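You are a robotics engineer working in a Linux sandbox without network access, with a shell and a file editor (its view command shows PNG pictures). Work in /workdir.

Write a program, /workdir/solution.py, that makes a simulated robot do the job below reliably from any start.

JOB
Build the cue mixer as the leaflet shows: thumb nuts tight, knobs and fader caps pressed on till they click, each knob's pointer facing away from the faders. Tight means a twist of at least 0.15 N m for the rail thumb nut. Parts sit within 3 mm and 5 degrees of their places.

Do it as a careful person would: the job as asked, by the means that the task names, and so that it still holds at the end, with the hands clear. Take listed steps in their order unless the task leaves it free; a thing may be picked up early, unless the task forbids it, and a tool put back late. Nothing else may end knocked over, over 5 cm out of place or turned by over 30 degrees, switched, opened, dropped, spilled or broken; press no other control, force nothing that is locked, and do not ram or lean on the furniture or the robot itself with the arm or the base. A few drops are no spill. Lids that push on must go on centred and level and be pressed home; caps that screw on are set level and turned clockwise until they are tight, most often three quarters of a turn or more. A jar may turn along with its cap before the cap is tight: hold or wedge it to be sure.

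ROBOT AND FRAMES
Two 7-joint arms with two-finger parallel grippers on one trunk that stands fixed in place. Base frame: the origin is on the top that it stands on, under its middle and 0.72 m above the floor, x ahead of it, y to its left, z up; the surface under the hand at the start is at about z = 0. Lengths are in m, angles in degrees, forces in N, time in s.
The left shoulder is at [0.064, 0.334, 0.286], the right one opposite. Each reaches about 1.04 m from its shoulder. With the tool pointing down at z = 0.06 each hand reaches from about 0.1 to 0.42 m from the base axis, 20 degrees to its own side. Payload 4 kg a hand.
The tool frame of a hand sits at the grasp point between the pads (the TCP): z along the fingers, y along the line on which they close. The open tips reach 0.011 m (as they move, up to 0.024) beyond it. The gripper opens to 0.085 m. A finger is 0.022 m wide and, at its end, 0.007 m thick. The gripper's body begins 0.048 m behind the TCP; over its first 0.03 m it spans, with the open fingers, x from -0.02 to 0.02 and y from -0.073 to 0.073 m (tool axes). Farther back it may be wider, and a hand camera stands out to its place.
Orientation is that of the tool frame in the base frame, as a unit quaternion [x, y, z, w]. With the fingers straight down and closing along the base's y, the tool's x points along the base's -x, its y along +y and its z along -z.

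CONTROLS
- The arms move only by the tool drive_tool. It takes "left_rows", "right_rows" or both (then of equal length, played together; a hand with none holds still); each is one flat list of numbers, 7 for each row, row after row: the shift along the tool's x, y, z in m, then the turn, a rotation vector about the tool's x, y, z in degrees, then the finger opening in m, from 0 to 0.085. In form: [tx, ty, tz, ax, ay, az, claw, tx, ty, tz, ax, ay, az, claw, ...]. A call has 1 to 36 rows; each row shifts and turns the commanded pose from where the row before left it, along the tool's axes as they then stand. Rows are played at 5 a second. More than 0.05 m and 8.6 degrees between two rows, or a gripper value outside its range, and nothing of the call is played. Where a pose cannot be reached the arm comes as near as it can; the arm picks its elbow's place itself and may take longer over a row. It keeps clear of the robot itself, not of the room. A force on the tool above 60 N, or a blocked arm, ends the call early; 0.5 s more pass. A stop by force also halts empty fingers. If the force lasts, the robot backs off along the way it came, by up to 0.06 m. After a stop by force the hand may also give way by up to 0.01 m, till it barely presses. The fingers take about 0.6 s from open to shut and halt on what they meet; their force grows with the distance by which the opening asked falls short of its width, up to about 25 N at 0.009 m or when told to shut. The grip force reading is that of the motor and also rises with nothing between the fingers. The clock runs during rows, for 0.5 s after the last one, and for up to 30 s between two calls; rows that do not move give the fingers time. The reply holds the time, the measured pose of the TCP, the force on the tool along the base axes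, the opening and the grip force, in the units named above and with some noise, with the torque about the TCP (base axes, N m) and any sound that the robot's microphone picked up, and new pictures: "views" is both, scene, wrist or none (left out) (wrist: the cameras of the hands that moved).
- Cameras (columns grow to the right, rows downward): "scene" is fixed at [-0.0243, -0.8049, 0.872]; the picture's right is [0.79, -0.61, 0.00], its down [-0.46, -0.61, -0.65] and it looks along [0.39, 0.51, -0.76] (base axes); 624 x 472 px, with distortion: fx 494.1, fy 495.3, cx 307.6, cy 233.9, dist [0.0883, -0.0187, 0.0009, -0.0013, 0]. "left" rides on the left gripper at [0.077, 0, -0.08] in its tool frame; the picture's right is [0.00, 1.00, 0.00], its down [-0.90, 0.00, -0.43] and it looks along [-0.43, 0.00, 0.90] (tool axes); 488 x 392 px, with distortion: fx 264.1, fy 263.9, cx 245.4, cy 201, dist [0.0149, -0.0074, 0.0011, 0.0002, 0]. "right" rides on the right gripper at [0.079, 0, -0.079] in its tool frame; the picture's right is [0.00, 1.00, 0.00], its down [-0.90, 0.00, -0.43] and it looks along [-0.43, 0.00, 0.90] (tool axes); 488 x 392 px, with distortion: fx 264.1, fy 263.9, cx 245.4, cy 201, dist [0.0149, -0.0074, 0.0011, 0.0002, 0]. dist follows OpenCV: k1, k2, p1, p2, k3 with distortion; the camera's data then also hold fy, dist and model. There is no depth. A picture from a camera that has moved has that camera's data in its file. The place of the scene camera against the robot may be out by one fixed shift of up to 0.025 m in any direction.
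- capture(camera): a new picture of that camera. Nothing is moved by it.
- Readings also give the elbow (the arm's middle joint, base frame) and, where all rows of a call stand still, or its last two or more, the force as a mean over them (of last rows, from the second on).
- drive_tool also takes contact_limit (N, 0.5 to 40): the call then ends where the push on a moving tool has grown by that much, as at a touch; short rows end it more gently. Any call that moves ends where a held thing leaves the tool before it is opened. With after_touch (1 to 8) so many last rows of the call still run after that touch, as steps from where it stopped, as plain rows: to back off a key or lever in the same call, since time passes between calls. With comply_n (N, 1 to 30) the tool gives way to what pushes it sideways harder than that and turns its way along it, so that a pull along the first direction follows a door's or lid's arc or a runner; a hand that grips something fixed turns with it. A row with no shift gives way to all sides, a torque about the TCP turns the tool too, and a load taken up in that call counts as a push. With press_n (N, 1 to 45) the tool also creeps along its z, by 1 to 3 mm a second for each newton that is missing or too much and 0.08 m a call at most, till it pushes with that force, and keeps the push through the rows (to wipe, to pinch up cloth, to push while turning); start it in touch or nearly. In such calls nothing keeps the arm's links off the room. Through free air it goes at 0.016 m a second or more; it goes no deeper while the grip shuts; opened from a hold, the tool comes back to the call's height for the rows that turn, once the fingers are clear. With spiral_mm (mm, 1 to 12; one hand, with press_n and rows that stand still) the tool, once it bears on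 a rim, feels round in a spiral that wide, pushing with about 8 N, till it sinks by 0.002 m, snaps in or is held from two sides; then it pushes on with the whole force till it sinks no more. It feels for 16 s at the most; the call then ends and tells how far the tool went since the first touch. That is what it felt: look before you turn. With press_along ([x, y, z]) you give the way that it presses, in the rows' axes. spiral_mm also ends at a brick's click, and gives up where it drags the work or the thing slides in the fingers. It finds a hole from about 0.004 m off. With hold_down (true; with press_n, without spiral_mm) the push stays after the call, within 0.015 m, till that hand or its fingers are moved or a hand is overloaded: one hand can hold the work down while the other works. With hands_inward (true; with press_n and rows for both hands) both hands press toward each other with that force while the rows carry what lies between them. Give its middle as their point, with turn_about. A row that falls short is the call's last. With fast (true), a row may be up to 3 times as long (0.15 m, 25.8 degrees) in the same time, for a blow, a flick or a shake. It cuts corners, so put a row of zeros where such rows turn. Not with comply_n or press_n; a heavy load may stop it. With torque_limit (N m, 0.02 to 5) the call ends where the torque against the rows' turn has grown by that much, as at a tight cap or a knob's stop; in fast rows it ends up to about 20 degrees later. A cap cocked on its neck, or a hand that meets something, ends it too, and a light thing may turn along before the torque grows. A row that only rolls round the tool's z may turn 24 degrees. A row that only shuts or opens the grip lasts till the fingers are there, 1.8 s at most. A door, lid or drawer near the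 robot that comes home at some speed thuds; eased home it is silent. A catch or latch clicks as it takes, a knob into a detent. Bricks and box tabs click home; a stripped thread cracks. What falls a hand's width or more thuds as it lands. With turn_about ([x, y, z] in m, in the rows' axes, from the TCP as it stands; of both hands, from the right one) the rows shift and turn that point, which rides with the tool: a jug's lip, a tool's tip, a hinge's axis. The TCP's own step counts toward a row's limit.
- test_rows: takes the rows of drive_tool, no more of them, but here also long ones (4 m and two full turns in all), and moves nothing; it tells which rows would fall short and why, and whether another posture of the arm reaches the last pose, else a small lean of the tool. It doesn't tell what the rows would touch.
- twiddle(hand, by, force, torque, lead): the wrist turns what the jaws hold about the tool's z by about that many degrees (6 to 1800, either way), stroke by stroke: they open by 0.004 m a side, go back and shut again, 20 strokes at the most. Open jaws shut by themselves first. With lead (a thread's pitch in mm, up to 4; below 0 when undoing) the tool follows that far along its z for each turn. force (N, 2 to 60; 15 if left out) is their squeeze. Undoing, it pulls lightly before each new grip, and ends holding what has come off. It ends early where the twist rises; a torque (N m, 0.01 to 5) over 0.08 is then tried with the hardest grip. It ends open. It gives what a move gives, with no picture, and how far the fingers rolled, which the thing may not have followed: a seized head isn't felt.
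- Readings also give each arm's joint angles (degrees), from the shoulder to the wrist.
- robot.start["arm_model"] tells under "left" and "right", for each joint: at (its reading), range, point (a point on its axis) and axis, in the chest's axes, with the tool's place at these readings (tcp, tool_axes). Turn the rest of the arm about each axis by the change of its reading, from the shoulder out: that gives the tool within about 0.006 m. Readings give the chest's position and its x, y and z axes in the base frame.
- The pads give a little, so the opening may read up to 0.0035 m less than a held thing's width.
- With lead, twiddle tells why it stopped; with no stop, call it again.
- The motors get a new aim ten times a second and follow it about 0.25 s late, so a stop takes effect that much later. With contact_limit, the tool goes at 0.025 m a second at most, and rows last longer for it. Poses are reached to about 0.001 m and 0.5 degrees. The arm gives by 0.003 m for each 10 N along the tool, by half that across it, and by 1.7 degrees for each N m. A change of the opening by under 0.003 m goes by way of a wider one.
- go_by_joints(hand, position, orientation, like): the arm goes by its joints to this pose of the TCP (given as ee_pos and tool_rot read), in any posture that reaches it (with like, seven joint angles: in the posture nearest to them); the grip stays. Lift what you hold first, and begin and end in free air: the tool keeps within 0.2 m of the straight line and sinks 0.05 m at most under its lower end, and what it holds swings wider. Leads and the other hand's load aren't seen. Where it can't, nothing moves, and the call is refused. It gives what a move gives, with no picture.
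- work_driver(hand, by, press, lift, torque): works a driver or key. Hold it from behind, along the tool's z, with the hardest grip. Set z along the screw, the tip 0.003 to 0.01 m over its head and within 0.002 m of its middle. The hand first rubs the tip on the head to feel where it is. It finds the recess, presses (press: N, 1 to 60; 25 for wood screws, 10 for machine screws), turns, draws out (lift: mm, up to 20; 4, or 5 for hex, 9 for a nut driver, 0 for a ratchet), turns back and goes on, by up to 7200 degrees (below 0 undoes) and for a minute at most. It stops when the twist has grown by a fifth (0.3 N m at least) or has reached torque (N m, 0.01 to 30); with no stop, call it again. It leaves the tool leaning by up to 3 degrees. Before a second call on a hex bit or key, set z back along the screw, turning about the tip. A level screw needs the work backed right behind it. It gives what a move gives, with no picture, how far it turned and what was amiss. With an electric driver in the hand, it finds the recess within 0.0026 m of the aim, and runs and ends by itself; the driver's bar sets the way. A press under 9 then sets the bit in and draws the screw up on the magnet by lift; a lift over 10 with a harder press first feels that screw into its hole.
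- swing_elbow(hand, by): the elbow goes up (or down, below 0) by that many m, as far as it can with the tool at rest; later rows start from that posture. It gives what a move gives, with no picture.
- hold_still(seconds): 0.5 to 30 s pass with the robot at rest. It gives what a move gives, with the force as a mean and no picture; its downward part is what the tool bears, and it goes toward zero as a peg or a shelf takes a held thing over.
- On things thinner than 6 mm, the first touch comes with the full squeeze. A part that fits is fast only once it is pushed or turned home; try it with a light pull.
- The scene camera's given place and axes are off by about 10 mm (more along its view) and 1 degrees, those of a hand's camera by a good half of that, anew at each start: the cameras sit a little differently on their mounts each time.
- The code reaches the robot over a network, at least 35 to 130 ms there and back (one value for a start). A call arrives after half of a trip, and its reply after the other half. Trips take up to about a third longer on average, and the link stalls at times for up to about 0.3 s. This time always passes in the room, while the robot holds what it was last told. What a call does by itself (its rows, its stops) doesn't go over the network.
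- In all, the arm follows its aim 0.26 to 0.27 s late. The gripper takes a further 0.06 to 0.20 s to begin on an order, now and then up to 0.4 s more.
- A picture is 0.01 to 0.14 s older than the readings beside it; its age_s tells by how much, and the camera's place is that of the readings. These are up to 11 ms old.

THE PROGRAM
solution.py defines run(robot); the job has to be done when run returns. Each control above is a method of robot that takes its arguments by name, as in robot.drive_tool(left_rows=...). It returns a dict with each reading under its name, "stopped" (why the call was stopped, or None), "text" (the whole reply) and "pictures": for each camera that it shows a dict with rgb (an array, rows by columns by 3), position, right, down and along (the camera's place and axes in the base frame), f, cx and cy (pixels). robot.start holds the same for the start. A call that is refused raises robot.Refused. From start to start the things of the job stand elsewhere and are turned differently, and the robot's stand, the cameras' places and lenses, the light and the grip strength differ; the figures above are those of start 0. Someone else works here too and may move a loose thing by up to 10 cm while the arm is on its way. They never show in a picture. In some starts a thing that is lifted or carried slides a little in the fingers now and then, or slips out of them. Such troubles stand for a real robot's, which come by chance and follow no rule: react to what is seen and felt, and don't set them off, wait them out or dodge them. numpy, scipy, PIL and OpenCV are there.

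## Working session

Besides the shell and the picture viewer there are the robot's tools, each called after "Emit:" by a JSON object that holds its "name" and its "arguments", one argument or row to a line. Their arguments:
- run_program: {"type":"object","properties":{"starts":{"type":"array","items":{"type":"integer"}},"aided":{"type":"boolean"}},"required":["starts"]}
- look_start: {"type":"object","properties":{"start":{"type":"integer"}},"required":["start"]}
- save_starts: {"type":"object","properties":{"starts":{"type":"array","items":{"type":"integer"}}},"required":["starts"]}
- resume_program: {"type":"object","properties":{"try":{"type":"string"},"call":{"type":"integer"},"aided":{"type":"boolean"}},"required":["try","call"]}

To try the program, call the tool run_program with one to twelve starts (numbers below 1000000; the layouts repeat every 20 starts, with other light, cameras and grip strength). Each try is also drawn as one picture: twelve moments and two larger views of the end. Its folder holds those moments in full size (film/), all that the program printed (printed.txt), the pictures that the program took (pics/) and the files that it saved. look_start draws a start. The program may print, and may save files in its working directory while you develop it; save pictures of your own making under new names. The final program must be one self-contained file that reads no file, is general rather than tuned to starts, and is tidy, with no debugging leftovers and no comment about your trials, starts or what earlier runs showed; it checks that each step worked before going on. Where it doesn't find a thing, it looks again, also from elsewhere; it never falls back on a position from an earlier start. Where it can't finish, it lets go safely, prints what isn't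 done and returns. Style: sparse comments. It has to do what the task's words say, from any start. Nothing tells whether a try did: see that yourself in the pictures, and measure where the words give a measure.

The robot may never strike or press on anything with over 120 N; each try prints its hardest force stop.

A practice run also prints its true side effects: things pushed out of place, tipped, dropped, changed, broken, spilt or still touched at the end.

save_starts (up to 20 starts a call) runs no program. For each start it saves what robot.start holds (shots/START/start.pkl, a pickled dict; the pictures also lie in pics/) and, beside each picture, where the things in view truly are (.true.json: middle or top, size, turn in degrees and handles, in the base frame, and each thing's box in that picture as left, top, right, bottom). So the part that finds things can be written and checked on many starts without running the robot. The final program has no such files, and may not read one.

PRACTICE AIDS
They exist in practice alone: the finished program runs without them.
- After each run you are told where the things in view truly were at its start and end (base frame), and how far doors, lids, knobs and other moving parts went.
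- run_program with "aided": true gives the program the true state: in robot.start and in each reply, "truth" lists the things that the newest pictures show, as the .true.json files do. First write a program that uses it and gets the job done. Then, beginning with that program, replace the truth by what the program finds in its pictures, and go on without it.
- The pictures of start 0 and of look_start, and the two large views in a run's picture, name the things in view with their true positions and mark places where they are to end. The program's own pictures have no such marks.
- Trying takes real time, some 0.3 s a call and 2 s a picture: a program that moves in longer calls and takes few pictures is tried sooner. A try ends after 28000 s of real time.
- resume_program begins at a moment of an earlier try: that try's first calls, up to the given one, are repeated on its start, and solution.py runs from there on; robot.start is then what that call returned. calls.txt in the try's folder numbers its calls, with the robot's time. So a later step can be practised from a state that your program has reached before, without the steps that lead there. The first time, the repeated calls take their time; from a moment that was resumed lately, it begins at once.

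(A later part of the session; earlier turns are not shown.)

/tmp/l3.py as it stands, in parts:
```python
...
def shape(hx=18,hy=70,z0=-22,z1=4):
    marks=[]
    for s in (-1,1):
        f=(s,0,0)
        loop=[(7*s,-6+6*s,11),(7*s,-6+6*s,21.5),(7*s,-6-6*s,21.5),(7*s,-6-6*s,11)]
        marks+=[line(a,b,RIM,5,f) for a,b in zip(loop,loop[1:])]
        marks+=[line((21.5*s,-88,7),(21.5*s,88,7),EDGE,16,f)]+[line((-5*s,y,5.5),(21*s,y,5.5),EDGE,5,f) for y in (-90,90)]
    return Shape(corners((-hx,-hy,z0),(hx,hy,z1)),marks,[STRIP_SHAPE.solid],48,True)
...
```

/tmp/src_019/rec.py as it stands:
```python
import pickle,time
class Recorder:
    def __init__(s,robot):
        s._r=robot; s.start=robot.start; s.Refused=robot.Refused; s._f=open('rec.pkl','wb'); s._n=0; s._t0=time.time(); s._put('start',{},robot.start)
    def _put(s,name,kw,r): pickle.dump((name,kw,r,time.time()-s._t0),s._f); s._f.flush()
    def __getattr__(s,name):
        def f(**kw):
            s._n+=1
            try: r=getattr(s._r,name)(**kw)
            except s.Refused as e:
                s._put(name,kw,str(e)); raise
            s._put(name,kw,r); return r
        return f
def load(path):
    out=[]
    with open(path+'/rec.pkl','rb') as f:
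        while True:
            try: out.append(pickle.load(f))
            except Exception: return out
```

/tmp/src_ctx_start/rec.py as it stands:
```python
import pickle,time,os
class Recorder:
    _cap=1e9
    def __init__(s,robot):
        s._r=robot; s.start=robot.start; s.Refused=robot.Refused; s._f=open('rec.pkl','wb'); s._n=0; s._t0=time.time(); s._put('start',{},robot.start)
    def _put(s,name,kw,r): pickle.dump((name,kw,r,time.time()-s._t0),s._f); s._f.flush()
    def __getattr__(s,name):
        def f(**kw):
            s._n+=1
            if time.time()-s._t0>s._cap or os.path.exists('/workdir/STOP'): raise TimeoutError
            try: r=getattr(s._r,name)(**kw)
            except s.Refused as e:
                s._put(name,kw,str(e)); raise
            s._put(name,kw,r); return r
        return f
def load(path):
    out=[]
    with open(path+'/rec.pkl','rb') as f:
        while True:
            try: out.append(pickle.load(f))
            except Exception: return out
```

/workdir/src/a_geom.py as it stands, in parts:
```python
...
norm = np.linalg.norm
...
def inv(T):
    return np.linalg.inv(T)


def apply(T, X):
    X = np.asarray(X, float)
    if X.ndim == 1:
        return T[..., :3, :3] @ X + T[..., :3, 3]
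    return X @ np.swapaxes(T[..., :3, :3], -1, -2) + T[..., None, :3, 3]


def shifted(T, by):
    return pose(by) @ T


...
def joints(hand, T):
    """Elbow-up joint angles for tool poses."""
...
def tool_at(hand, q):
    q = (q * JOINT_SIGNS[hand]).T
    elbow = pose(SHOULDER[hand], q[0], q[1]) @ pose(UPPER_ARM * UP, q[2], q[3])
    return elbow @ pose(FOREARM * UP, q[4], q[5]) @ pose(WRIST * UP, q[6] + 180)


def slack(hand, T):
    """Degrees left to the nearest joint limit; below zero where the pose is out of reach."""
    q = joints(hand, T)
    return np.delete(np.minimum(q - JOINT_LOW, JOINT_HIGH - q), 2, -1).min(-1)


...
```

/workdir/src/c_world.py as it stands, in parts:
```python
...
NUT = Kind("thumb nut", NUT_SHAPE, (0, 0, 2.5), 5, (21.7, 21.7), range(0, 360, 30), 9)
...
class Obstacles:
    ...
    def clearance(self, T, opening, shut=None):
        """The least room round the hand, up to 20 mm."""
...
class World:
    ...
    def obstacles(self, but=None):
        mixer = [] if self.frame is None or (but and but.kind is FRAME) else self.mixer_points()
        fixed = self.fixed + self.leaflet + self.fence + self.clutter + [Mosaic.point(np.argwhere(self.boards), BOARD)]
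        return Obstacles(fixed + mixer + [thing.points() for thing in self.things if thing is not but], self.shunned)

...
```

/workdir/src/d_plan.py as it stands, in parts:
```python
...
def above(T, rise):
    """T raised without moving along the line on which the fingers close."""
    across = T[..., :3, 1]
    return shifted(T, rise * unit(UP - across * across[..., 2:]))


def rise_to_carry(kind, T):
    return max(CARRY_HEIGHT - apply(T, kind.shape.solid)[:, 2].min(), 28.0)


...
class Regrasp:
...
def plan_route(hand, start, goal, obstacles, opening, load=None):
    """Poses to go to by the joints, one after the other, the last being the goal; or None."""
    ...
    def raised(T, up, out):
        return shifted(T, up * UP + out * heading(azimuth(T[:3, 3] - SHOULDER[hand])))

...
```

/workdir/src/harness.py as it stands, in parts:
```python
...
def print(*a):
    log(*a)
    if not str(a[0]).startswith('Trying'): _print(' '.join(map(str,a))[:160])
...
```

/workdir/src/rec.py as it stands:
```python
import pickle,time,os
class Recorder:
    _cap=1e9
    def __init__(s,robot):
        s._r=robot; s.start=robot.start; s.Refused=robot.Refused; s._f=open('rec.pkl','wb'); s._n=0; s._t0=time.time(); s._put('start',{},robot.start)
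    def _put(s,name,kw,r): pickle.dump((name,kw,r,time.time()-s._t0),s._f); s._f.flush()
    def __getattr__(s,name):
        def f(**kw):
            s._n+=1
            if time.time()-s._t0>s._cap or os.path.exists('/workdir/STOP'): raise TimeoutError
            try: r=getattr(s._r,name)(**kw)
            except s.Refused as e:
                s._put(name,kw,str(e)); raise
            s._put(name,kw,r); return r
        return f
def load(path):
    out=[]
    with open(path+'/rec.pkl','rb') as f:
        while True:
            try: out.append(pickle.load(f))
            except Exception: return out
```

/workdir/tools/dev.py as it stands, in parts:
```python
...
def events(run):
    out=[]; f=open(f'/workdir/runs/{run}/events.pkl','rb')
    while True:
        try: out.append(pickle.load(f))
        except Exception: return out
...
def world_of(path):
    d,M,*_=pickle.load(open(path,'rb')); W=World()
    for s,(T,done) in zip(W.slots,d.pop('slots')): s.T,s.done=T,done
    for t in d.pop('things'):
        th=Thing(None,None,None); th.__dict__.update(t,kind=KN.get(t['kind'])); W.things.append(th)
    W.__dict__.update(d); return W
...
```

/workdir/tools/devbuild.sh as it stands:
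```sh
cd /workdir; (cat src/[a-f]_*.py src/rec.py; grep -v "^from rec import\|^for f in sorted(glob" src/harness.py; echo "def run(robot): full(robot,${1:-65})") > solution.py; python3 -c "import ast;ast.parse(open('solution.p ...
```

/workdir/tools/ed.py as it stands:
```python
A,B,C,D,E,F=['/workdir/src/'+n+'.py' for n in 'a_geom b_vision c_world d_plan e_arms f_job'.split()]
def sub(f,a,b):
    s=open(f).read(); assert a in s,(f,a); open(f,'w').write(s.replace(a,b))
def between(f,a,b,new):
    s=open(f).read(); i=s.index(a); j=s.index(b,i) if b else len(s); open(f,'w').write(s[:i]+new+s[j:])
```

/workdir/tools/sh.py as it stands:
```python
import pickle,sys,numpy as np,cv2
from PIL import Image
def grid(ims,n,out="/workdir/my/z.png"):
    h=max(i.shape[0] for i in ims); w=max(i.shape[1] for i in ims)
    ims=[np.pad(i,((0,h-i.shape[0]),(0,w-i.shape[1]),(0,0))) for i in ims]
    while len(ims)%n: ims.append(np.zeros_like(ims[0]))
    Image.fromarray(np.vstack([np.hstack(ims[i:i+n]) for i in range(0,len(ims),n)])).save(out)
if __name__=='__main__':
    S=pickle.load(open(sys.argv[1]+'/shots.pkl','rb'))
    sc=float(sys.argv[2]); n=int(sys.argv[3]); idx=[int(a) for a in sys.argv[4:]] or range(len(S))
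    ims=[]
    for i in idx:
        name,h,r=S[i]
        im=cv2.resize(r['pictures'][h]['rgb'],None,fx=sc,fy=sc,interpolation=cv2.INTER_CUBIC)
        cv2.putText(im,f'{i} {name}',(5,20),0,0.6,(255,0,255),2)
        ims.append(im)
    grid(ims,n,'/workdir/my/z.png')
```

```bash
cd /workdir && cat src/e_arms.py && grep -n "^def \|^class " src/d_plan.py && sed -n '/^def plan_route/,/^def [a-z_]*(/p' src/d_plan.py
```

```text
# ---------------------------------------------------------------- moving the arms

class Setback(Exception):
    """A step did not go as planned."""


class Slipped(Setback):
    """The held part has left the fingers."""


class Refusal(Setback):
    """The robot did not take a call."""


class Arms:
    def __init__(self, robot, world):
        self.robot, self.world, self.reply = robot, world, robot.start
        self.mounts = {hand: Mount() for hand in HANDS}
        self.aim = {hand: tool_reading(robot.start, hand) for hand in HANDS}
        self.claw = {hand: 85.0 for hand in HANDS}
        self.parked = set()
        self.hand = HANDS[0]
        self.held = self.move = self.came_from = None

    @property
    def tool(self):
        return tool_reading(self.reply, self.hand)

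    @property
    def opening(self):
        return 1000 * self.reply[self.hand + "_opening"]

    def angles(self, hand):
        return np.array(self.reply[hand + "_joint angles"])

    def call(self, control, **arguments):
        self.came_from, was_open = apply(self.tool, 20 * UP), self.opening
        try:
            self.reply = getattr(self.robot, control)(**arguments)
        except self.robot.Refused as refusal:
            raise Refusal(f"{control} was refused: {refusal}") from None
        self.world.hear(str(self.reply.get("heard")), min(self.came_from, apply(self.tool, 20 * UP), key=lambda at: at[2]))
        shut_on_air = was_open - self.opening > 2.5 and self.opening < self.claw[self.hand] + 1
        if self.held and ("left the tool" in self.reply["text"] or shut_on_air or self.opening < 5):
            self.aim[self.hand] = self.tool
            raise Slipped(f"the {self.held.kind.name} slipped out")
        return self.reply

    def play(self, path, claw=None, **options):
        """Plays one row for each pose, with one opening for all or one for each. Tells whether the tool got there."""
        hand = self.hand
        claws = np.broadcast_to(self.claw[hand] if claw is None else claw, len(path))
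        if len(path) > 36:
            return self.play(path[:36], claws[:36], **options) and self.play(path[36:], claws[36:], **options)
        steps = inv(np.array([self.aim[hand], *path[:-1]])) @ np.array(path)
        rows = np.c_[steps[:, :3, 3] / 1000, Rotation.from_matrix(steps[:, :3, :3]).as_rotvec(degrees=True), claws / 1000]
        self.claw[hand] = float(claws[-1])
        reply = self.call("drive_tool", **{hand + "_rows": rows.round(7).ravel().tolist()}, **options)
        self.aim[hand] = path[-1]
        if "press_n" in options or reply["stopped"] or "is now the measured" in reply["text"]:
            self.aim[hand] = self.tool
        return not reply["stopped"] and norm(self.tool[:3, 3] - path[-1][:3, 3]) < 4

    def drive(self, T, step=25.0, still=0, **options):
        return self.play(straight(self.aim[self.hand], T, step) + [T] * still, **options)

    def stay(self, rows=1, **options):
        return self.play([self.aim[self.hand]] * rows, **options)

    def fingers(self, opening):
        if abs(self.claw[self.hand] - opening) > 1:
            self.stay(claw=opening)

    def press(self, force, rows, **options):
        return self.stay(rows, press_n=force, press_along=(-self.tool[2, :3]).tolist(), **options)

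    def hop(self, T, angles):
        """Goes to a pose by the joints or, if that is refused, the same way by rows."""
        hand = self.hand
        try:
            self.call("go_by_joints", hand=hand, position=(T[:3, 3] / 1000).tolist(),
                      orientation=Rotation.from_matrix(T[:3, :3]).as_quat().tolist(), like=angles.tolist())
        except Refusal:
            stops = [self.aim[hand], *tool_at(hand, np.linspace(self.angles(hand), angles, 7)[1:-1]), T]
            self.play([step for A, B in zip(stops, stops[1:]) for step in straight(A, B, 20)])
        arrived = not self.reply["stopped"] and norm(self.tool[:3, 3] - T[:3, 3]) < 5 and turn_between(self.tool, T) < 3
        self.aim[hand] = T if arrived else self.tool
        if not arrived:
            reason = self.reply["stopped"]
            self.drive(shifted(self.tool, 50 * UP), 10)
            raise Setback(f"the arm fell short: {reason}")

    def travel(self, T, obstacles=None):
        load = apply(inv(self.move.grip), self.held.kind.shape.solid[::5]) if self.held else None
        route = plan_route(self.hand, self.angles(self.hand), T, obstacles or self.world.obstacles(self.held),
                           self.opening, load)
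        if route is None:
            raise Setback("no clear way for the arm")
        self.parked.discard(self.hand)
        for stop in route:
            *between, last = short_hops(self.hand, self.angles(self.hand), joints(self.hand, stop))
            for angles in between:
                self.hop(tool_at(self.hand, angles), angles)
            self.hop(stop, last)

    def hover(self, T, rise):
        """Goes to a place over T, a higher one if need be."""
        try:
            self.travel(above(T, rise))
        except Slipped:
            raise
        except Setback:
            if slack(self.hand, above(T, rise + 50)) < 0:
                raise
            self.travel(above(T, rise + 50))

    def use(self, hand):
        """Makes this the working hand, with the other one out of its way."""
        for other in set(HANDS) - {hand} - self.parked:
            self.park(other)
        self.hand = hand

    def park(self, hand):
        self.hand = hand
        self.travel(downward(beside(hand, 96, 340), 96 * SIDE[hand]))
        self.parked.add(hand)

    def picture(self):
        self.stay(views="wrist")
        return View(self.hand, self.reply, self.mounts[self.hand])

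    def look_at(self, X, count, distance, slant=30, earlier=()):
        """Pictures of the points X from directions well apart."""
        obstacles, target = self.world.obstacles(self.held), X.mean(0)
        poses, sights, costs = viewpoints(self.hand, X, distance, slant)
        beyond = np.arange(norm(X - target, axis=1).max() + 14, distance, 8)[:, None]
        views = []
        if not self.held and self.claw[self.hand] > 40:
            self.fingers(LOOK_OPENING)
        for _ in range(count + 3 if len(poses) else 0):
            total = costs + abs(joints(self.hand, poses) - self.angles(self.hand)).max(1) / 120
            for view in [*earlier, *views]:
                total += 4 * np.maximum(0, 1 - angle_between(sights, view.eye - target) / (1.6 * slant))
            best = (np.inf, None)
            for i in np.argsort(total)[:400]:
                if total[i] >= best[0]:
                    break
                if obstacles.clearance(poses[i], self.opening) > (19 if self.held else 12):
                    hidden = len(beyond) and obstacles.distance(target + beyond * sights[i]) < 10
                    best = min(best, (total[i] + 3 * hidden, i))
            if best[1] is None:
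                break
            costs[best[1]] = np.inf
            try:
                self.travel(poses[best[1]], obstacles)
                views.append(self.picture())
            except Slipped:
                raise
            except Setback:
                costs[norm(poses[:, :3, 3] - poses[best[1], :3, 3], axis=1) < 70] += 2
            if len(views) == count:
                break
        return views


def beside(hand, outward, radius, z=360.0):
    return SHOULDER[hand] * [1, 1, 0] + radius * heading(outward * SIDE[hand]) + z * UP
10:class Move:
18:def grips(kind, up_now, up_after, leans):
40:def rough_grips(kind, T):
51:def above(T, rise):
57:def rise_to_carry(kind, T):
61:def reach_cost(hand, T, rise):
66:def finger_room(obstacles, T, rise, width, gaps):
79:def cheapest(kind, obstacles, T, options, accept=lambda target: True, patience=150):
101:def plan_fitting(kind, obstacles, T, goal, hand_costs):
126:def turned(T, axis, angle):
131:def stroke_range(hand, T, axis, obstacles, opening):
146:def working_place(world):
163:def free_spots(world, thing):
173:def resting_poses(kind, up, spots):
180:class Regrasp:
278:def upright_cost(hand, at, rise):
282:def plan_route(hand, start, goal, obstacles, opening, load=None):
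317:def short_hops(hand, a, b):
325:def viewpoints(hand, X, distance, slant):
def plan_route(hand, start, goal, obstacles, opening, load=None):
    """Poses to go to by the joints, one after the other, the last being the goal; or None."""
    here, between = tool_at(hand, start), tool_at(hand, (start + joints(hand, goal)) / 2)

    def raised(T, up, out):
        return shifted(T, up * UP + out * heading(azimuth(T[:3, 3] - SHOULDER[hand])))

    def room_at(T):
        room = obstacles.clearance(T, opening)
        if load is not None:
            room = min(room, obstacles.distance(apply(T, load)), apply(T, load)[:, 2].min() - BOARD)
        return room

    routes = [[]]
    for up, out in [(30, 0), (80, 0), (40, -100), (40, 100), (160, 0), (140, -150), (100, 180), (260, -100), (240, -250)]:
        routes += [[raised(between, up, out)], [raised(here, up, out), raised(goal, up, out)]]
    need = min(12.0, room_at(here) - 1.5, room_at(goal) - 1.5)
    best = (min(need - 2, 2.0), None)
    for route in routes:
        if any(slack(hand, T) < 0 for T in route):
            continue
        room, ends = np.inf, [start] + [joints(hand, T) for T in route + [goal]]
        for a, b in zip(ends, ends[1:]):
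            count = int(abs(b - a) @ [0.4, 0.3, 0.1, 0.2, 0.1, 0.15, 0.08]) + 3
            for T in tool_at(hand, np.linspace(a, b, count)[1:]):
                room = min(room, room_at(T))
                if room <= best[0]:
                    break
        if room >= need:
            return route + [goal]
        if room > best[0]:
            best = (room, route + [goal])
    return best[1]


def short_hops(hand, a, b):
```

```bash
cd /workdir && bash tools/devbuild.sh 130 && time python3 tools/smoke.py 027_start65 130 2>&1 | tail -15
```

```text
  2204  13175 109744 solution.py
smoke ok
real	0m50.019s
user	0m50.694s
sys	0m0.300s
```

```bash
cd /workdir && cat tools/dev.py | head -80; cat src/harness.py; grep -n "no clear way" -B3 runs/034_start75/log.txt | head -40
```

```text
import sys,glob,time,pickle; sys.path.insert(0,'/workdir/src'); sys.path.insert(0,'/workdir/tools')
import rec
from sh import grid as mont
for f in sorted(glob.glob('/workdir/src/[a-z]_*.py')): exec(compile(open(f).read(),f,'exec'))
np.set_printoptions(precision=2,suppress=True,linewidth=200)
def views_of(run,mounts=None):
    R=rec.load('/workdir/runs/'+run); mounts=mounts or {h:Mount() for h in HANDS}; vs=[]; truth={}
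    for i,(n,kw,r,t) in enumerate(R):
        if isinstance(r,str): continue
        for x in r.get('truth',[]): truth[(x['name'],tuple(x['centre']))]=x
        for h in r['pictures']:
            if i and h!='scene': v=View(h,r,mounts[h]); v.i=i; v.truth=r.get('truth'); vs.append(v)
    return vs,mounts,list(truth.values())
def old_views(run,mounts):
    vs=[]
    for i,(n,h,d) in enumerate(pickle.load(open(f'/workdir/runs/{run}/shots.pkl','rb'))): v=View(h,d,mounts[h]); v.i=i; v.name=n; vs.append(v)
    return vs
def crop(v,X,half,out=240,shape=None,T=None,g=.75,text=''):
    c=v.project(np.array(X,float)); s=out/(2*half*v.scale(np.array(X,float)))
    M=np.array([[s,0,out/2-s*c[0]],[0,s,out/2-s*c[1]]]); im=cv2.warpAffine((255*(v.rgb/255.)**g).astype(np.uint8),M,(out,out),flags=cv2.INTER_CUBIC)
    if shape is not None:
        for u in shape.edges(v,T)[1]: cv2.circle(im,tuple(np.clip(M@np.r_[u,1],-999,9999).round().astype(int).tolist()),1,(0,255,255),-1)
    cv2.putText(im,text,(2,12),0,.42,(255,0,255),1)
    return im
def cal_mounts(run):
    c,F=pickle.load(open((glob.glob(f'/workdir/runs/{run}/cal_joint.pkl')+[f'/workdir/runs/{run}/cal.pkl'])[0],'rb')); m={h:Mount() for h in HANDS}
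    for h in HANDS:
        m[h].offset,m[h].shift=c[h][:2]
        if len(c[h])>2: m[h].table_colour=c[h][2]
    return m,F
COL=dict(red=(220,0,0),blue=(0,60,255),black=(0,0,0),orange=(255,120,0),brass=(170,140,0),cream=(255,230,150),green=(0,170,0),yellow=(255,230,0),grey=(120,120,140),steel=(0,200,200))
TC={'vocal strip':'cream','guitar strip':'green','drum strip':'yellow','master strip':'grey','clamp rail':'steel','rail thumb nut':'brass'}
def tcol(n): return TC.get(n) or dict(vocal='red',guitar='blue',drum='black',master='orange',mixer='')[n.split()[0]]
def draw_world(W):
    im=np.full(Mosaic.SIZE+(3,),255,np.uint8); im[W.top]=(230,200,230); im[W.table]=(215,225,215); im[Mosaic.cell(W.obstacles().points)]=(150,150,150); im[W.boards]=(220,190,150)
    for t in W.things: im[Mosaic.cell(t.points())]=COL[t.colour]
    return cv2.resize(im[::-1,::-1],None,fx=1.7,fy=1.7,interpolation=cv2.INTER_NEAREST)
def check_stock(W,tr):
    from collections import Counter
    c=Counter(t.colour for t in W.things); want=dict(red=3,blue=3,black=3,orange=1,brass=4,cream=1,green=1,yellow=1,grey=1,steel=2)
    out=[f'{k}:{c[k]}/{n}' for k,n in want.items() if c[k]!=n]
    for x in tr:
        if 'frame' in x['name']: continue
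        P=np.array(x['centre'])*1000; L=[t for t in W.things if t.colour==tcol(x['name'])]
        if not L: continue
        t=min(L,key=lambda t:norm(t.middle-P)); e=t.middle-P
        dy=wrap(azimuth(t.T[:3,0])-x['yaw']) if t.kind is STRIP else 0
        if norm(e)>(3 if t.kind else 9) or abs(dy)>3: out.append(f"{x['name']} off {e.round()} dyaw {dy:.0f} tilt {angle_between(t.T[:3,2],UP):.0f}/{x['tilt']}")
    return out

def insp(run):
    m,F=cal_mounts(run); vs,m,tr=views_of(run,m); out=[]
    for k,c,T,a,b,cert in pickle.load(open(f'/workdir/runs/{run}/insp.pkl','rb')):
        V=[v for v in vs if a<v.i<=b]; L=[x for x in tr if 'frame' not in x['name'] and tcol(x['name'])==c and norm(np.array(x['centre'])*1000-T[:3,3])<25]
        out.append(dict(kind=k,colour=c,T=T,views=V,truth=L[0] if L else None,run=run,a=a))
    return out,vs,F,tr
KN={k.name:k for k in (STRIP,RAIL,NUT,KNOB,CAP)}
def events(run):
    out=[]; f=open(f'/workdir/runs/{run}/events.pkl','rb')
    while True:
        try: out.append(pickle.load(f))
        except Exception: return out
def holds(run):
    """pick events that led to an insert, with the views after closing and at hover"""
    m,F=cal_mounts(run); vs,m,tr=views_of(run,m); E=events(run); out=[]
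    for a,b in zip(E,E[1:]):
        if a['tag']=='pick' and b['tag']=='insert':
            v0=[v for v in vs if a['n']<v.i<=b['n']]; v1=[v for v in vs if b['n']<v.i<=b['n']+4 and v.opening>8 and norm(v.tool[:2,3]-a['target'][:2,3])<30]
            if v0 and v1: out.append(dict(a,v0=v0[-1],v1=v1[0],frame=b['frame'],slot=b['slot'],run=run))
    return out
def dataset(path):
    D=pickle.load(open(path,'rb'))
    for d in D:
        V=[]
        for x in d['views']:
            v=View.__new__(View); v.__dict__.update(x); v.mount=Mount(); v.mount.__dict__.update(x['mount']); v.clear=np.unpackbits(v.clear)[:v.rgb[...,0].size].reshape(v.rgb.shape[:2]); V.append(v)
        d['views']=V
    return D
def world_of(path):
    d,M,*_=pickle.load(open(path,'rb')); W=World()
import sys,glob,time,pickle,os,traceback
os.environ['OMP_NUM_THREADS']='1'; os.environ['OPENBLAS_NUM_THREADS']='1'
from rec import Recorder
for f in sorted(glob.glob('/workdir/src/[a-z]_*.py')): exec(compile(open(f).read(),f,'exec'))
cv2.setNumThreads(1)
np.set_printoptions(precision=2,suppress=True,linewidth=250)
LOG=open('log.txt','w'); REC=None; T0=time.time()
import builtins
def log(*a): builtins.print(f'[{REC._n}]',*a,file=LOG,flush=True)
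KN={k.name:k for k in (STRIP,RAIL,NUT,KNOB,CAP)}
def dump(b):
    W=b.world; d=dict(W.__dict__); d['things']=[dict(t.__dict__,kind=t.kind and t.kind.name) for t in W.things]; d['slots']=[(s.T,s.done) for s in W.slots]; d.pop('fixed')
    pickle.dump((d,{h:m.__dict__ for h,m in b.arms.mounts.items()},b.arms.claw,b.arms.parked,b.arms.hand),open(f'state{REC._n}.pkl','wb'))
def restore(b,path):
    d,M,b.arms.claw,b.arms.parked,b.arms.hand=pickle.load(open(path,'rb')); W=b.world
    for s,(T,done) in zip(W.slots,d.pop('slots')): s.T,s.done=T,done; s.latched=done and s.kind in (KNOB,CAP)
    for t in d.pop('things'):
        th=Thing(None,None,None); th.__dict__.update(t,kind=KN.get(t['kind'])); W.things.append(th)
    W.__dict__.update(d); b.surveys=1
    for h in HANDS: b.arms.mounts[h].__dict__.update(M[h])
EV=open('events.pkl','wb')
def event(tag,**k): pickle.dump(dict(k,tag=tag,n=REC._n),EV); EV.flush()
def hook(cls,name,before=None,after=None):
    f=getattr(cls,name)
    def g(self,*a,**k):
        n=REC._n; x=before(self,*a,**k) if before else None
        try: r=f(self,*a,**k)
        except Setback as e: log('  !',name,type(e).__name__,e); raise
        if after: after(self,r,n,x,*a,**k)
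        return r
    setattr(cls,name,g)
def tilt(T): return int(angle_between(T[:3,2],UP).round())
INSP=[]
def _insp(b,r,n,x,t,*a,**k):
    INSP.append((x[0],t.colour,x[1],n,REC._n,t.certainty)); pickle.dump(INSP,open('insp.pkl','wb')); log('inspect',t.colour,r,t.kind and t.kind.name,t.middle.round(),tilt(t.T))
def _pick(b,t,m): log('pick',m.hand,'lean',180-tilt(m.grip),'open',round(m.opening-m.width),'to',m.target[:3,3].round()); event('pick',kind=t.kind.name,colour=t.colour,T=t.T,grip=m.grip,target=m.target,hand=m.hand)
def _ready(b,*a):
    pickle.dump(({h:(m.offset,m.shift,m.table_colour) for h,m in b.arms.mounts.items()},b.world.frame),open('cal.pkl','wb')); log('ready',b.world.frame[:2,3],len(b.world.things)); dump(b)
def _fit(b,r,n,x,s): log('DONE' if s.done else 'FAILED',s,b.arms.reply['time_s'],'real',round(time.time()-T0)); dump(b)
hook(Builder,'inspect',lambda b,t,*a,**k:(t.kind and t.kind.name,t.T.copy()),_insp)
hook(Builder,'grip',_pick); hook(Builder,'get_ready',None,_ready); hook(Builder,'fit',None,_fit)
hook(Builder,'insert',lambda b,s:event('insert',slot=s.T,frame=b.world.frame))
for nm in ('set_down','search_near','survey','free_hand','make_room','move_frame'): hook(Builder,nm,lambda b,*a,nm=nm,**k:log(nm))
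hook(Builder,'take_part'); hook(Screwing,'screw_down',lambda s:log('screw_down'),lambda s,r,*a:log('tight',r))
def _hold(b,r,n,G):
    D=G@inv(b.arms.move.grip); t=b.arms.held; event('hold',kind=t.kind.name,colour=t.colour,grip=G,after=b.arms.move.grip,frame=b.world.frame)
    if not r or norm(D[:3,3])>.1 or abs(azimuth(D[:3,0]))>1: log('hold',r,D[:3,3].round(1),azimuth(D[:3,0]).round(1),tilt(D))
hook(Builder,'check_hold',lambda b:b.arms.move.grip.copy(),_hold)
hook(Builder,'push_home',None,lambda b,r,n,x,s:log('push',r,'calls',REC._n-n,'h %.1f'%b.height()))
hook(Builder,'comes_off',None,lambda b,r,n,x:r or log('STUCK'))
hook(World,'find_on_mixer',lambda w,*a:len(w.things),lambda w,r,n,x,*a:log('on_mixer',[apply(inv(w.frame),t.middle).round() for t in w.things[x:]]))
hook(Builder,'look_at_mixer',lambda b,*a,**k:event('mixer',frame=b.world.frame),lambda b,*a,**k:log('mixer',b.world.frame[:2,3],azimuth(b.world.frame[:3,0]).round(2)))
_sits=sits_right
def sits_right(slot,views,frame,deg):
    r=_sits(slot,views,frame,deg); g=frame@slot.T; T,q=refine(slot.kind.shape,TINTS[slot.colour],views,g,(2,2,1.5,1.5),(3,3,3,.3,.3,.3))
    if slot.kind is KNOB: T=aligned_pointer(slot.colour,views,T)[0]
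    event('sits',slot=str(slot),ok=r,q=q,D=inv(g)@T)
    if not r: log('DOUBT',deg,slot,round(q,2),(inv(g)@T)[:3,3],turn_between(T,g).round(1))
    return r
def start(robot):
    global REC
    REC=Recorder(robot); return Builder(REC)
def usage():
    import resource; print('real',round(time.time()-T0),'cpu',round(time.process_time()),'MB',resource.getrusage(0).ru_maxrss//1000)
_job=run; _print=print
def print(*a):
    log(*a)
    if not str(a[0]).startswith('Trying'): _print(' '.join(map(str,a))[:160])
def full(robot,cap=65):
    global REC
    REC=Recorder(robot); REC._cap=cap*60
    try: _job(REC)
    except Exception: log(traceback.format_exc()); _print(traceback.format_exc()[-300:])
    usage()
38-[251] DONE brass thumb nut at (-104, 82) 622.2 real 1307
39-[258] inspect brass True thumb nut [ 188. -417.    8.] 0
40-[258] pick left lean 8 open 12 to [ 142. -142.   57.]
41:[266]   ! take_part Setback no clear way for the arm
42:[266]   ! fit Setback no clear way for the arm
43:[266] Trying again: no clear way for the arm
--
45-[267] set_down
46-[281] inspect brass True thumb nut [ 188. -417.    8.] 0
47-[281] pick left lean 15 open 12 to [ 142. -142.   57.]
48:[288]   ! take_part Setback no clear way for the arm
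49:[288]   ! fit Setback no clear way for the arm
50:[288] Trying again: no clear way for the arm
--
52-[289] set_down
53-[303] inspect brass True thumb nut [ 187. -418.    8.] 0
54-[303] pick left lean 15 open 12 to [ 142. -142.   57.]
55:[310]   ! take_part Setback no clear way for the arm
56:[310]   ! fit Setback no clear way for the arm
57:[310] Trying again: no clear way for the arm
--
59-[311] set_down
60-[325] inspect brass True thumb nut [ 187. -419.    8.] 0
61-[325] pick left lean 15 open 12 to [ 142. -142.   57.]
62:[332]   ! take_part Setback no clear way for the arm
63:[332]   ! fit Setback no clear way for the arm
64:[332] Trying again: no clear way for the arm
```

```bash
cd /workdir && sed -n 78,120p tools/dev.py; cat > /tmp/r1.py <<'EOF'
exec(open('/workdir/tools/dev.py').read())
run='034_start75'
W=world_of(f'/workdir/runs/{run}/state251.pkl')
W=W[0] if isinstance(W,tuple) else W
R=rec.load('/workdir/runs/'+run)
E=[e for e in events(run) if e['tag']=='pick' and 255<e['n']<330]
for e,n in zip(E,(266,288,310,332)):
    r=R[n][2]; a=np.array(r['left_joint angles']); T=e['target']@e['grip']
    th=min(W.things,key=lambda t:norm(t.middle-e['T'][:3,3]))
    load=apply(inv(e['grip']),NUT.shape.solid[::5])
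    for rise in (rise_to_carry(NUT,e['target']),rise_to_carry(NUT,e['target'])+50):
        G=above(T,rise); t=time.time(); ob=W.obstacles(th)
        route=plan_route('left',a,G,ob,1000*r['left_opening'],load)
        print(n,rise,a,joints('left',G),slack('left',G),ob.clearance(G,20),ob.clearance(tool_at('left',a),20),None if route is None else [x[:3,3] for x in route],round(time.time()-t,1))
EOF
python3 /tmp/r1.py
```

```text
    return D
def world_of(path):
    d,M,*_=pickle.load(open(path,'rb')); W=World()
    for s,(T,done) in zip(W.slots,d.pop('slots')): s.T,s.done=T,done
    for t in d.pop('things'):
        th=Thing(None,None,None); th.__dict__.update(t,kind=KN.get(t['kind'])); W.things.append(th)
    W.__dict__.update(d); return W
def states(run): return sorted((int(f.split('state')[-1][:-4]),f) for f in glob.glob(f'/workdir/runs/{run}/state*.pkl'))
266 28.000000000000007 [78.9 72.  -1.3 18.3 -1.6 82.3 21.9] [ 76.69  32.45   0.   103.95  -8.31  37.69  45.71] 18.30908530388274 20.0 5.456549978657506 None 0.0
266 78.0 [78.9 72.  -1.3 18.3 -1.6 82.3 21.9] [ 76.69  27.75   0.   100.57  -7.09  45.7   44.08] 18.30908530388274 20.0 5.456549978657506 None 0.0
288 28.000000000000007 [ 74.7  68.9  -1.4  27.3 -11.2  75.2  55.2] [ 70.58  33.27   0.   104.4  -22.57  39.22  86.84] 24.42342009474538 20.0 16.509371829737518 None 0.1
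288 78.0 [ 74.7  68.9  -1.4  27.3 -11.2  75.2  55.2] [ 70.58  28.44   0.   101.19 -19.47  46.72  82.62] 24.42342009474538 20.0 16.509371829737518 None 0.0
310 28.000000000000007 [  76.8   64.8    2.    36.1  -12.1   67.9 -136.9] [ 70.59  39.12   0.    92.07 -17.11  55.42 -58.82] 24.407267647526794 20.0 12.970070380779816 None 0.0
310 78.0 [  76.8   64.8    2.    36.1  -12.1   67.9 -136.9] [ 70.59  34.97   0.    88.94 -15.86  62.4  -61.23] 24.407267647526794 20.0 12.970070380779816 None 0.0
332 28.000000000000007 [  75.4   68.     0.4   29.1  -12.4   73.7 -126.4] [ 73.9   43.48   0.    82.77 -10.02  66.02 -32.82] 21.09772126029675 20.0 15.974879244957606 None 0.0
332 78.0 [  75.4   68.     0.4   29.1  -12.4   73.7 -126.4] [ 73.9   39.75   0.    79.6   -9.58  72.82 -34.08] 21.09772126029675 20.0 15.974879244957606 None 0.0
```

```bash
cd /workdir && python3 - <<'EOF'
exec(open('tools/ed.py').read())
sub(D,"""        routes += [[raised(between, up, out)], [raised(here, up, out), raised(goal, up, out)]]
""","""        routes += [[raised(between, up, out)], [raised(here, up, out), raised(goal, up, out)]]
    for ahead, up, out in itertools.product((70, 140), (30, 120), (-30, -90)):
        detour = [shifted(raised(T, up, out), [ahead, 0, 0]) for T in (here, between)]
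        routes += [detour[1:], detour]
""")
EOF
python3 /tmp/r1.py; sed -n '/^class Obstacles/,/^class World/p' src/c_world.py
```

```text
266 28.000000000000007 [78.9 72.  -1.3 18.3 -1.6 82.3 21.9] [ 76.69  32.45   0.   103.95  -8.31  37.69  45.71] 18.30908530388274 20.0 5.456549978657506 [array([ 225.25, -229.84,  142.94]), array([ 142.93, -139.31,  107.01])] 0.1
266 78.0 [78.9 72.  -1.3 18.3 -1.6 82.3 21.9] [ 76.69  27.75   0.   100.57  -7.09  45.7   44.08] 18.30908530388274 20.0 5.456549978657506 [array([ 226.54, -226.77,  176.81]), array([ 142.93, -139.31,  157.01])] 0.1
288 28.000000000000007 [ 74.7  68.9  -1.4  27.3 -11.2  75.2  55.2] [ 70.58  33.27   0.   104.4  -22.57  39.22  86.84] 24.42342009474538 20.0 16.509371829737518 [array([ 246.1 , -324.32,  134.64]), array([ 227.87, -220.24,  140.84]), array([ 145.58, -138.54,  106.55])] 0.1
288 78.0 [ 74.7  68.9  -1.4  27.3 -11.2  75.2  55.2] [ 70.58  28.44   0.   101.19 -19.47  46.72  82.62] 24.42342009474538 20.0 16.509371829737518 [array([ 246.1 , -324.32,  134.64]), array([ 230.68, -217.17,  173.31]), array([ 145.58, -138.54,  156.55])] 0.1
310 28.000000000000007 [  76.8   64.8    2.    36.1  -12.1   67.9 -136.9] [ 70.59  39.12   0.    92.07 -17.11  55.42 -58.82] 24.407267647526794 20.0 12.970070380779816 [array([ 244.34, -262.61,  135.09]), array([ 146.72, -141.82,  106.55])] 0.0
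310 78.0 [  76.8   64.8    2.    36.1  -12.1   67.9 -136.9] [ 70.59  34.97   0.    88.94 -15.86  62.4  -61.23] 24.407267647526794 20.0 12.970070380779816 [array([ 244.59, -261.2 ,  164.98]), array([ 146.72, -141.82,  156.55])] 0.0
332 28.000000000000007 [  75.4   68.     0.4   29.1  -12.4   73.7 -126.4] [ 73.9   43.48   0.    82.77 -10.02  66.02 -32.82] 21.09772126029675 20.0 15.974879244957606 [array([ 239.57, -266.11,  132.41]), array([ 145.78, -144.64,  106.55])] 0.1
332 78.0 [  75.4   68.     0.4   29.1  -12.4   73.7 -126.4] [ 73.9   39.75   0.    79.6   -9.58  72.82 -34.08] 21.09772126029675 20.0 15.974879244957606 [array([ 239.13, -264.66,  161.41]), array([ 145.78, -144.64,  156.55])] 0.0
class Obstacles:
    def __init__(self, points, shunned):
        self.points, self.shunned = np.concatenate(points), shunned
        self.tree = cKDTree(self.points[self.points[:, 2] > BOARD + 0.5])

    def clearance(self, T, opening, shut=None):
        """The least room round the hand, up to 20 mm."""
        boxes = gripper_boxes(opening, shut)[ONE_SIDE]
        room = T[2, 3] + lowest_corners(boxes, T[2, :3])
        X = apply(inv(T), self.points[self.points[:, 2] > room.min() - 28])
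        X[:, 1] = abs(X[:, 1])
        X = X[(X[:, 1] < 100) & (abs(X[:, 0] - 30) < 105) & (X[:, 2] < 45)]
        if len(X):
            room = np.minimum(room, np.maximum(boxes[:, None, 0] - X, X - boxes[:, None, 1]).max(2).min(1))
        return min((room - BULK_MARGINS).min(), 20.0)

    def distance(self, X):
        return min(self.tree.query(X, distance_upper_bound=40)[0].min(), 40.0)


class World:
```

```bash
cd /workdir && bash tools/devbuild.sh 130 && cp solution.py /tmp/solution_038.py && time python3 tools/smoke.py 027_start65 130 2>&1 | tail -5; df -h /workdir | tail -1; nproc
```

```text
  2207  13203 109949 solution.py
smoke ok
/dev/vda        252G   11G   72G  13% /
2
real	0m48.103s
user	0m48.757s
sys	0m0.298s
```

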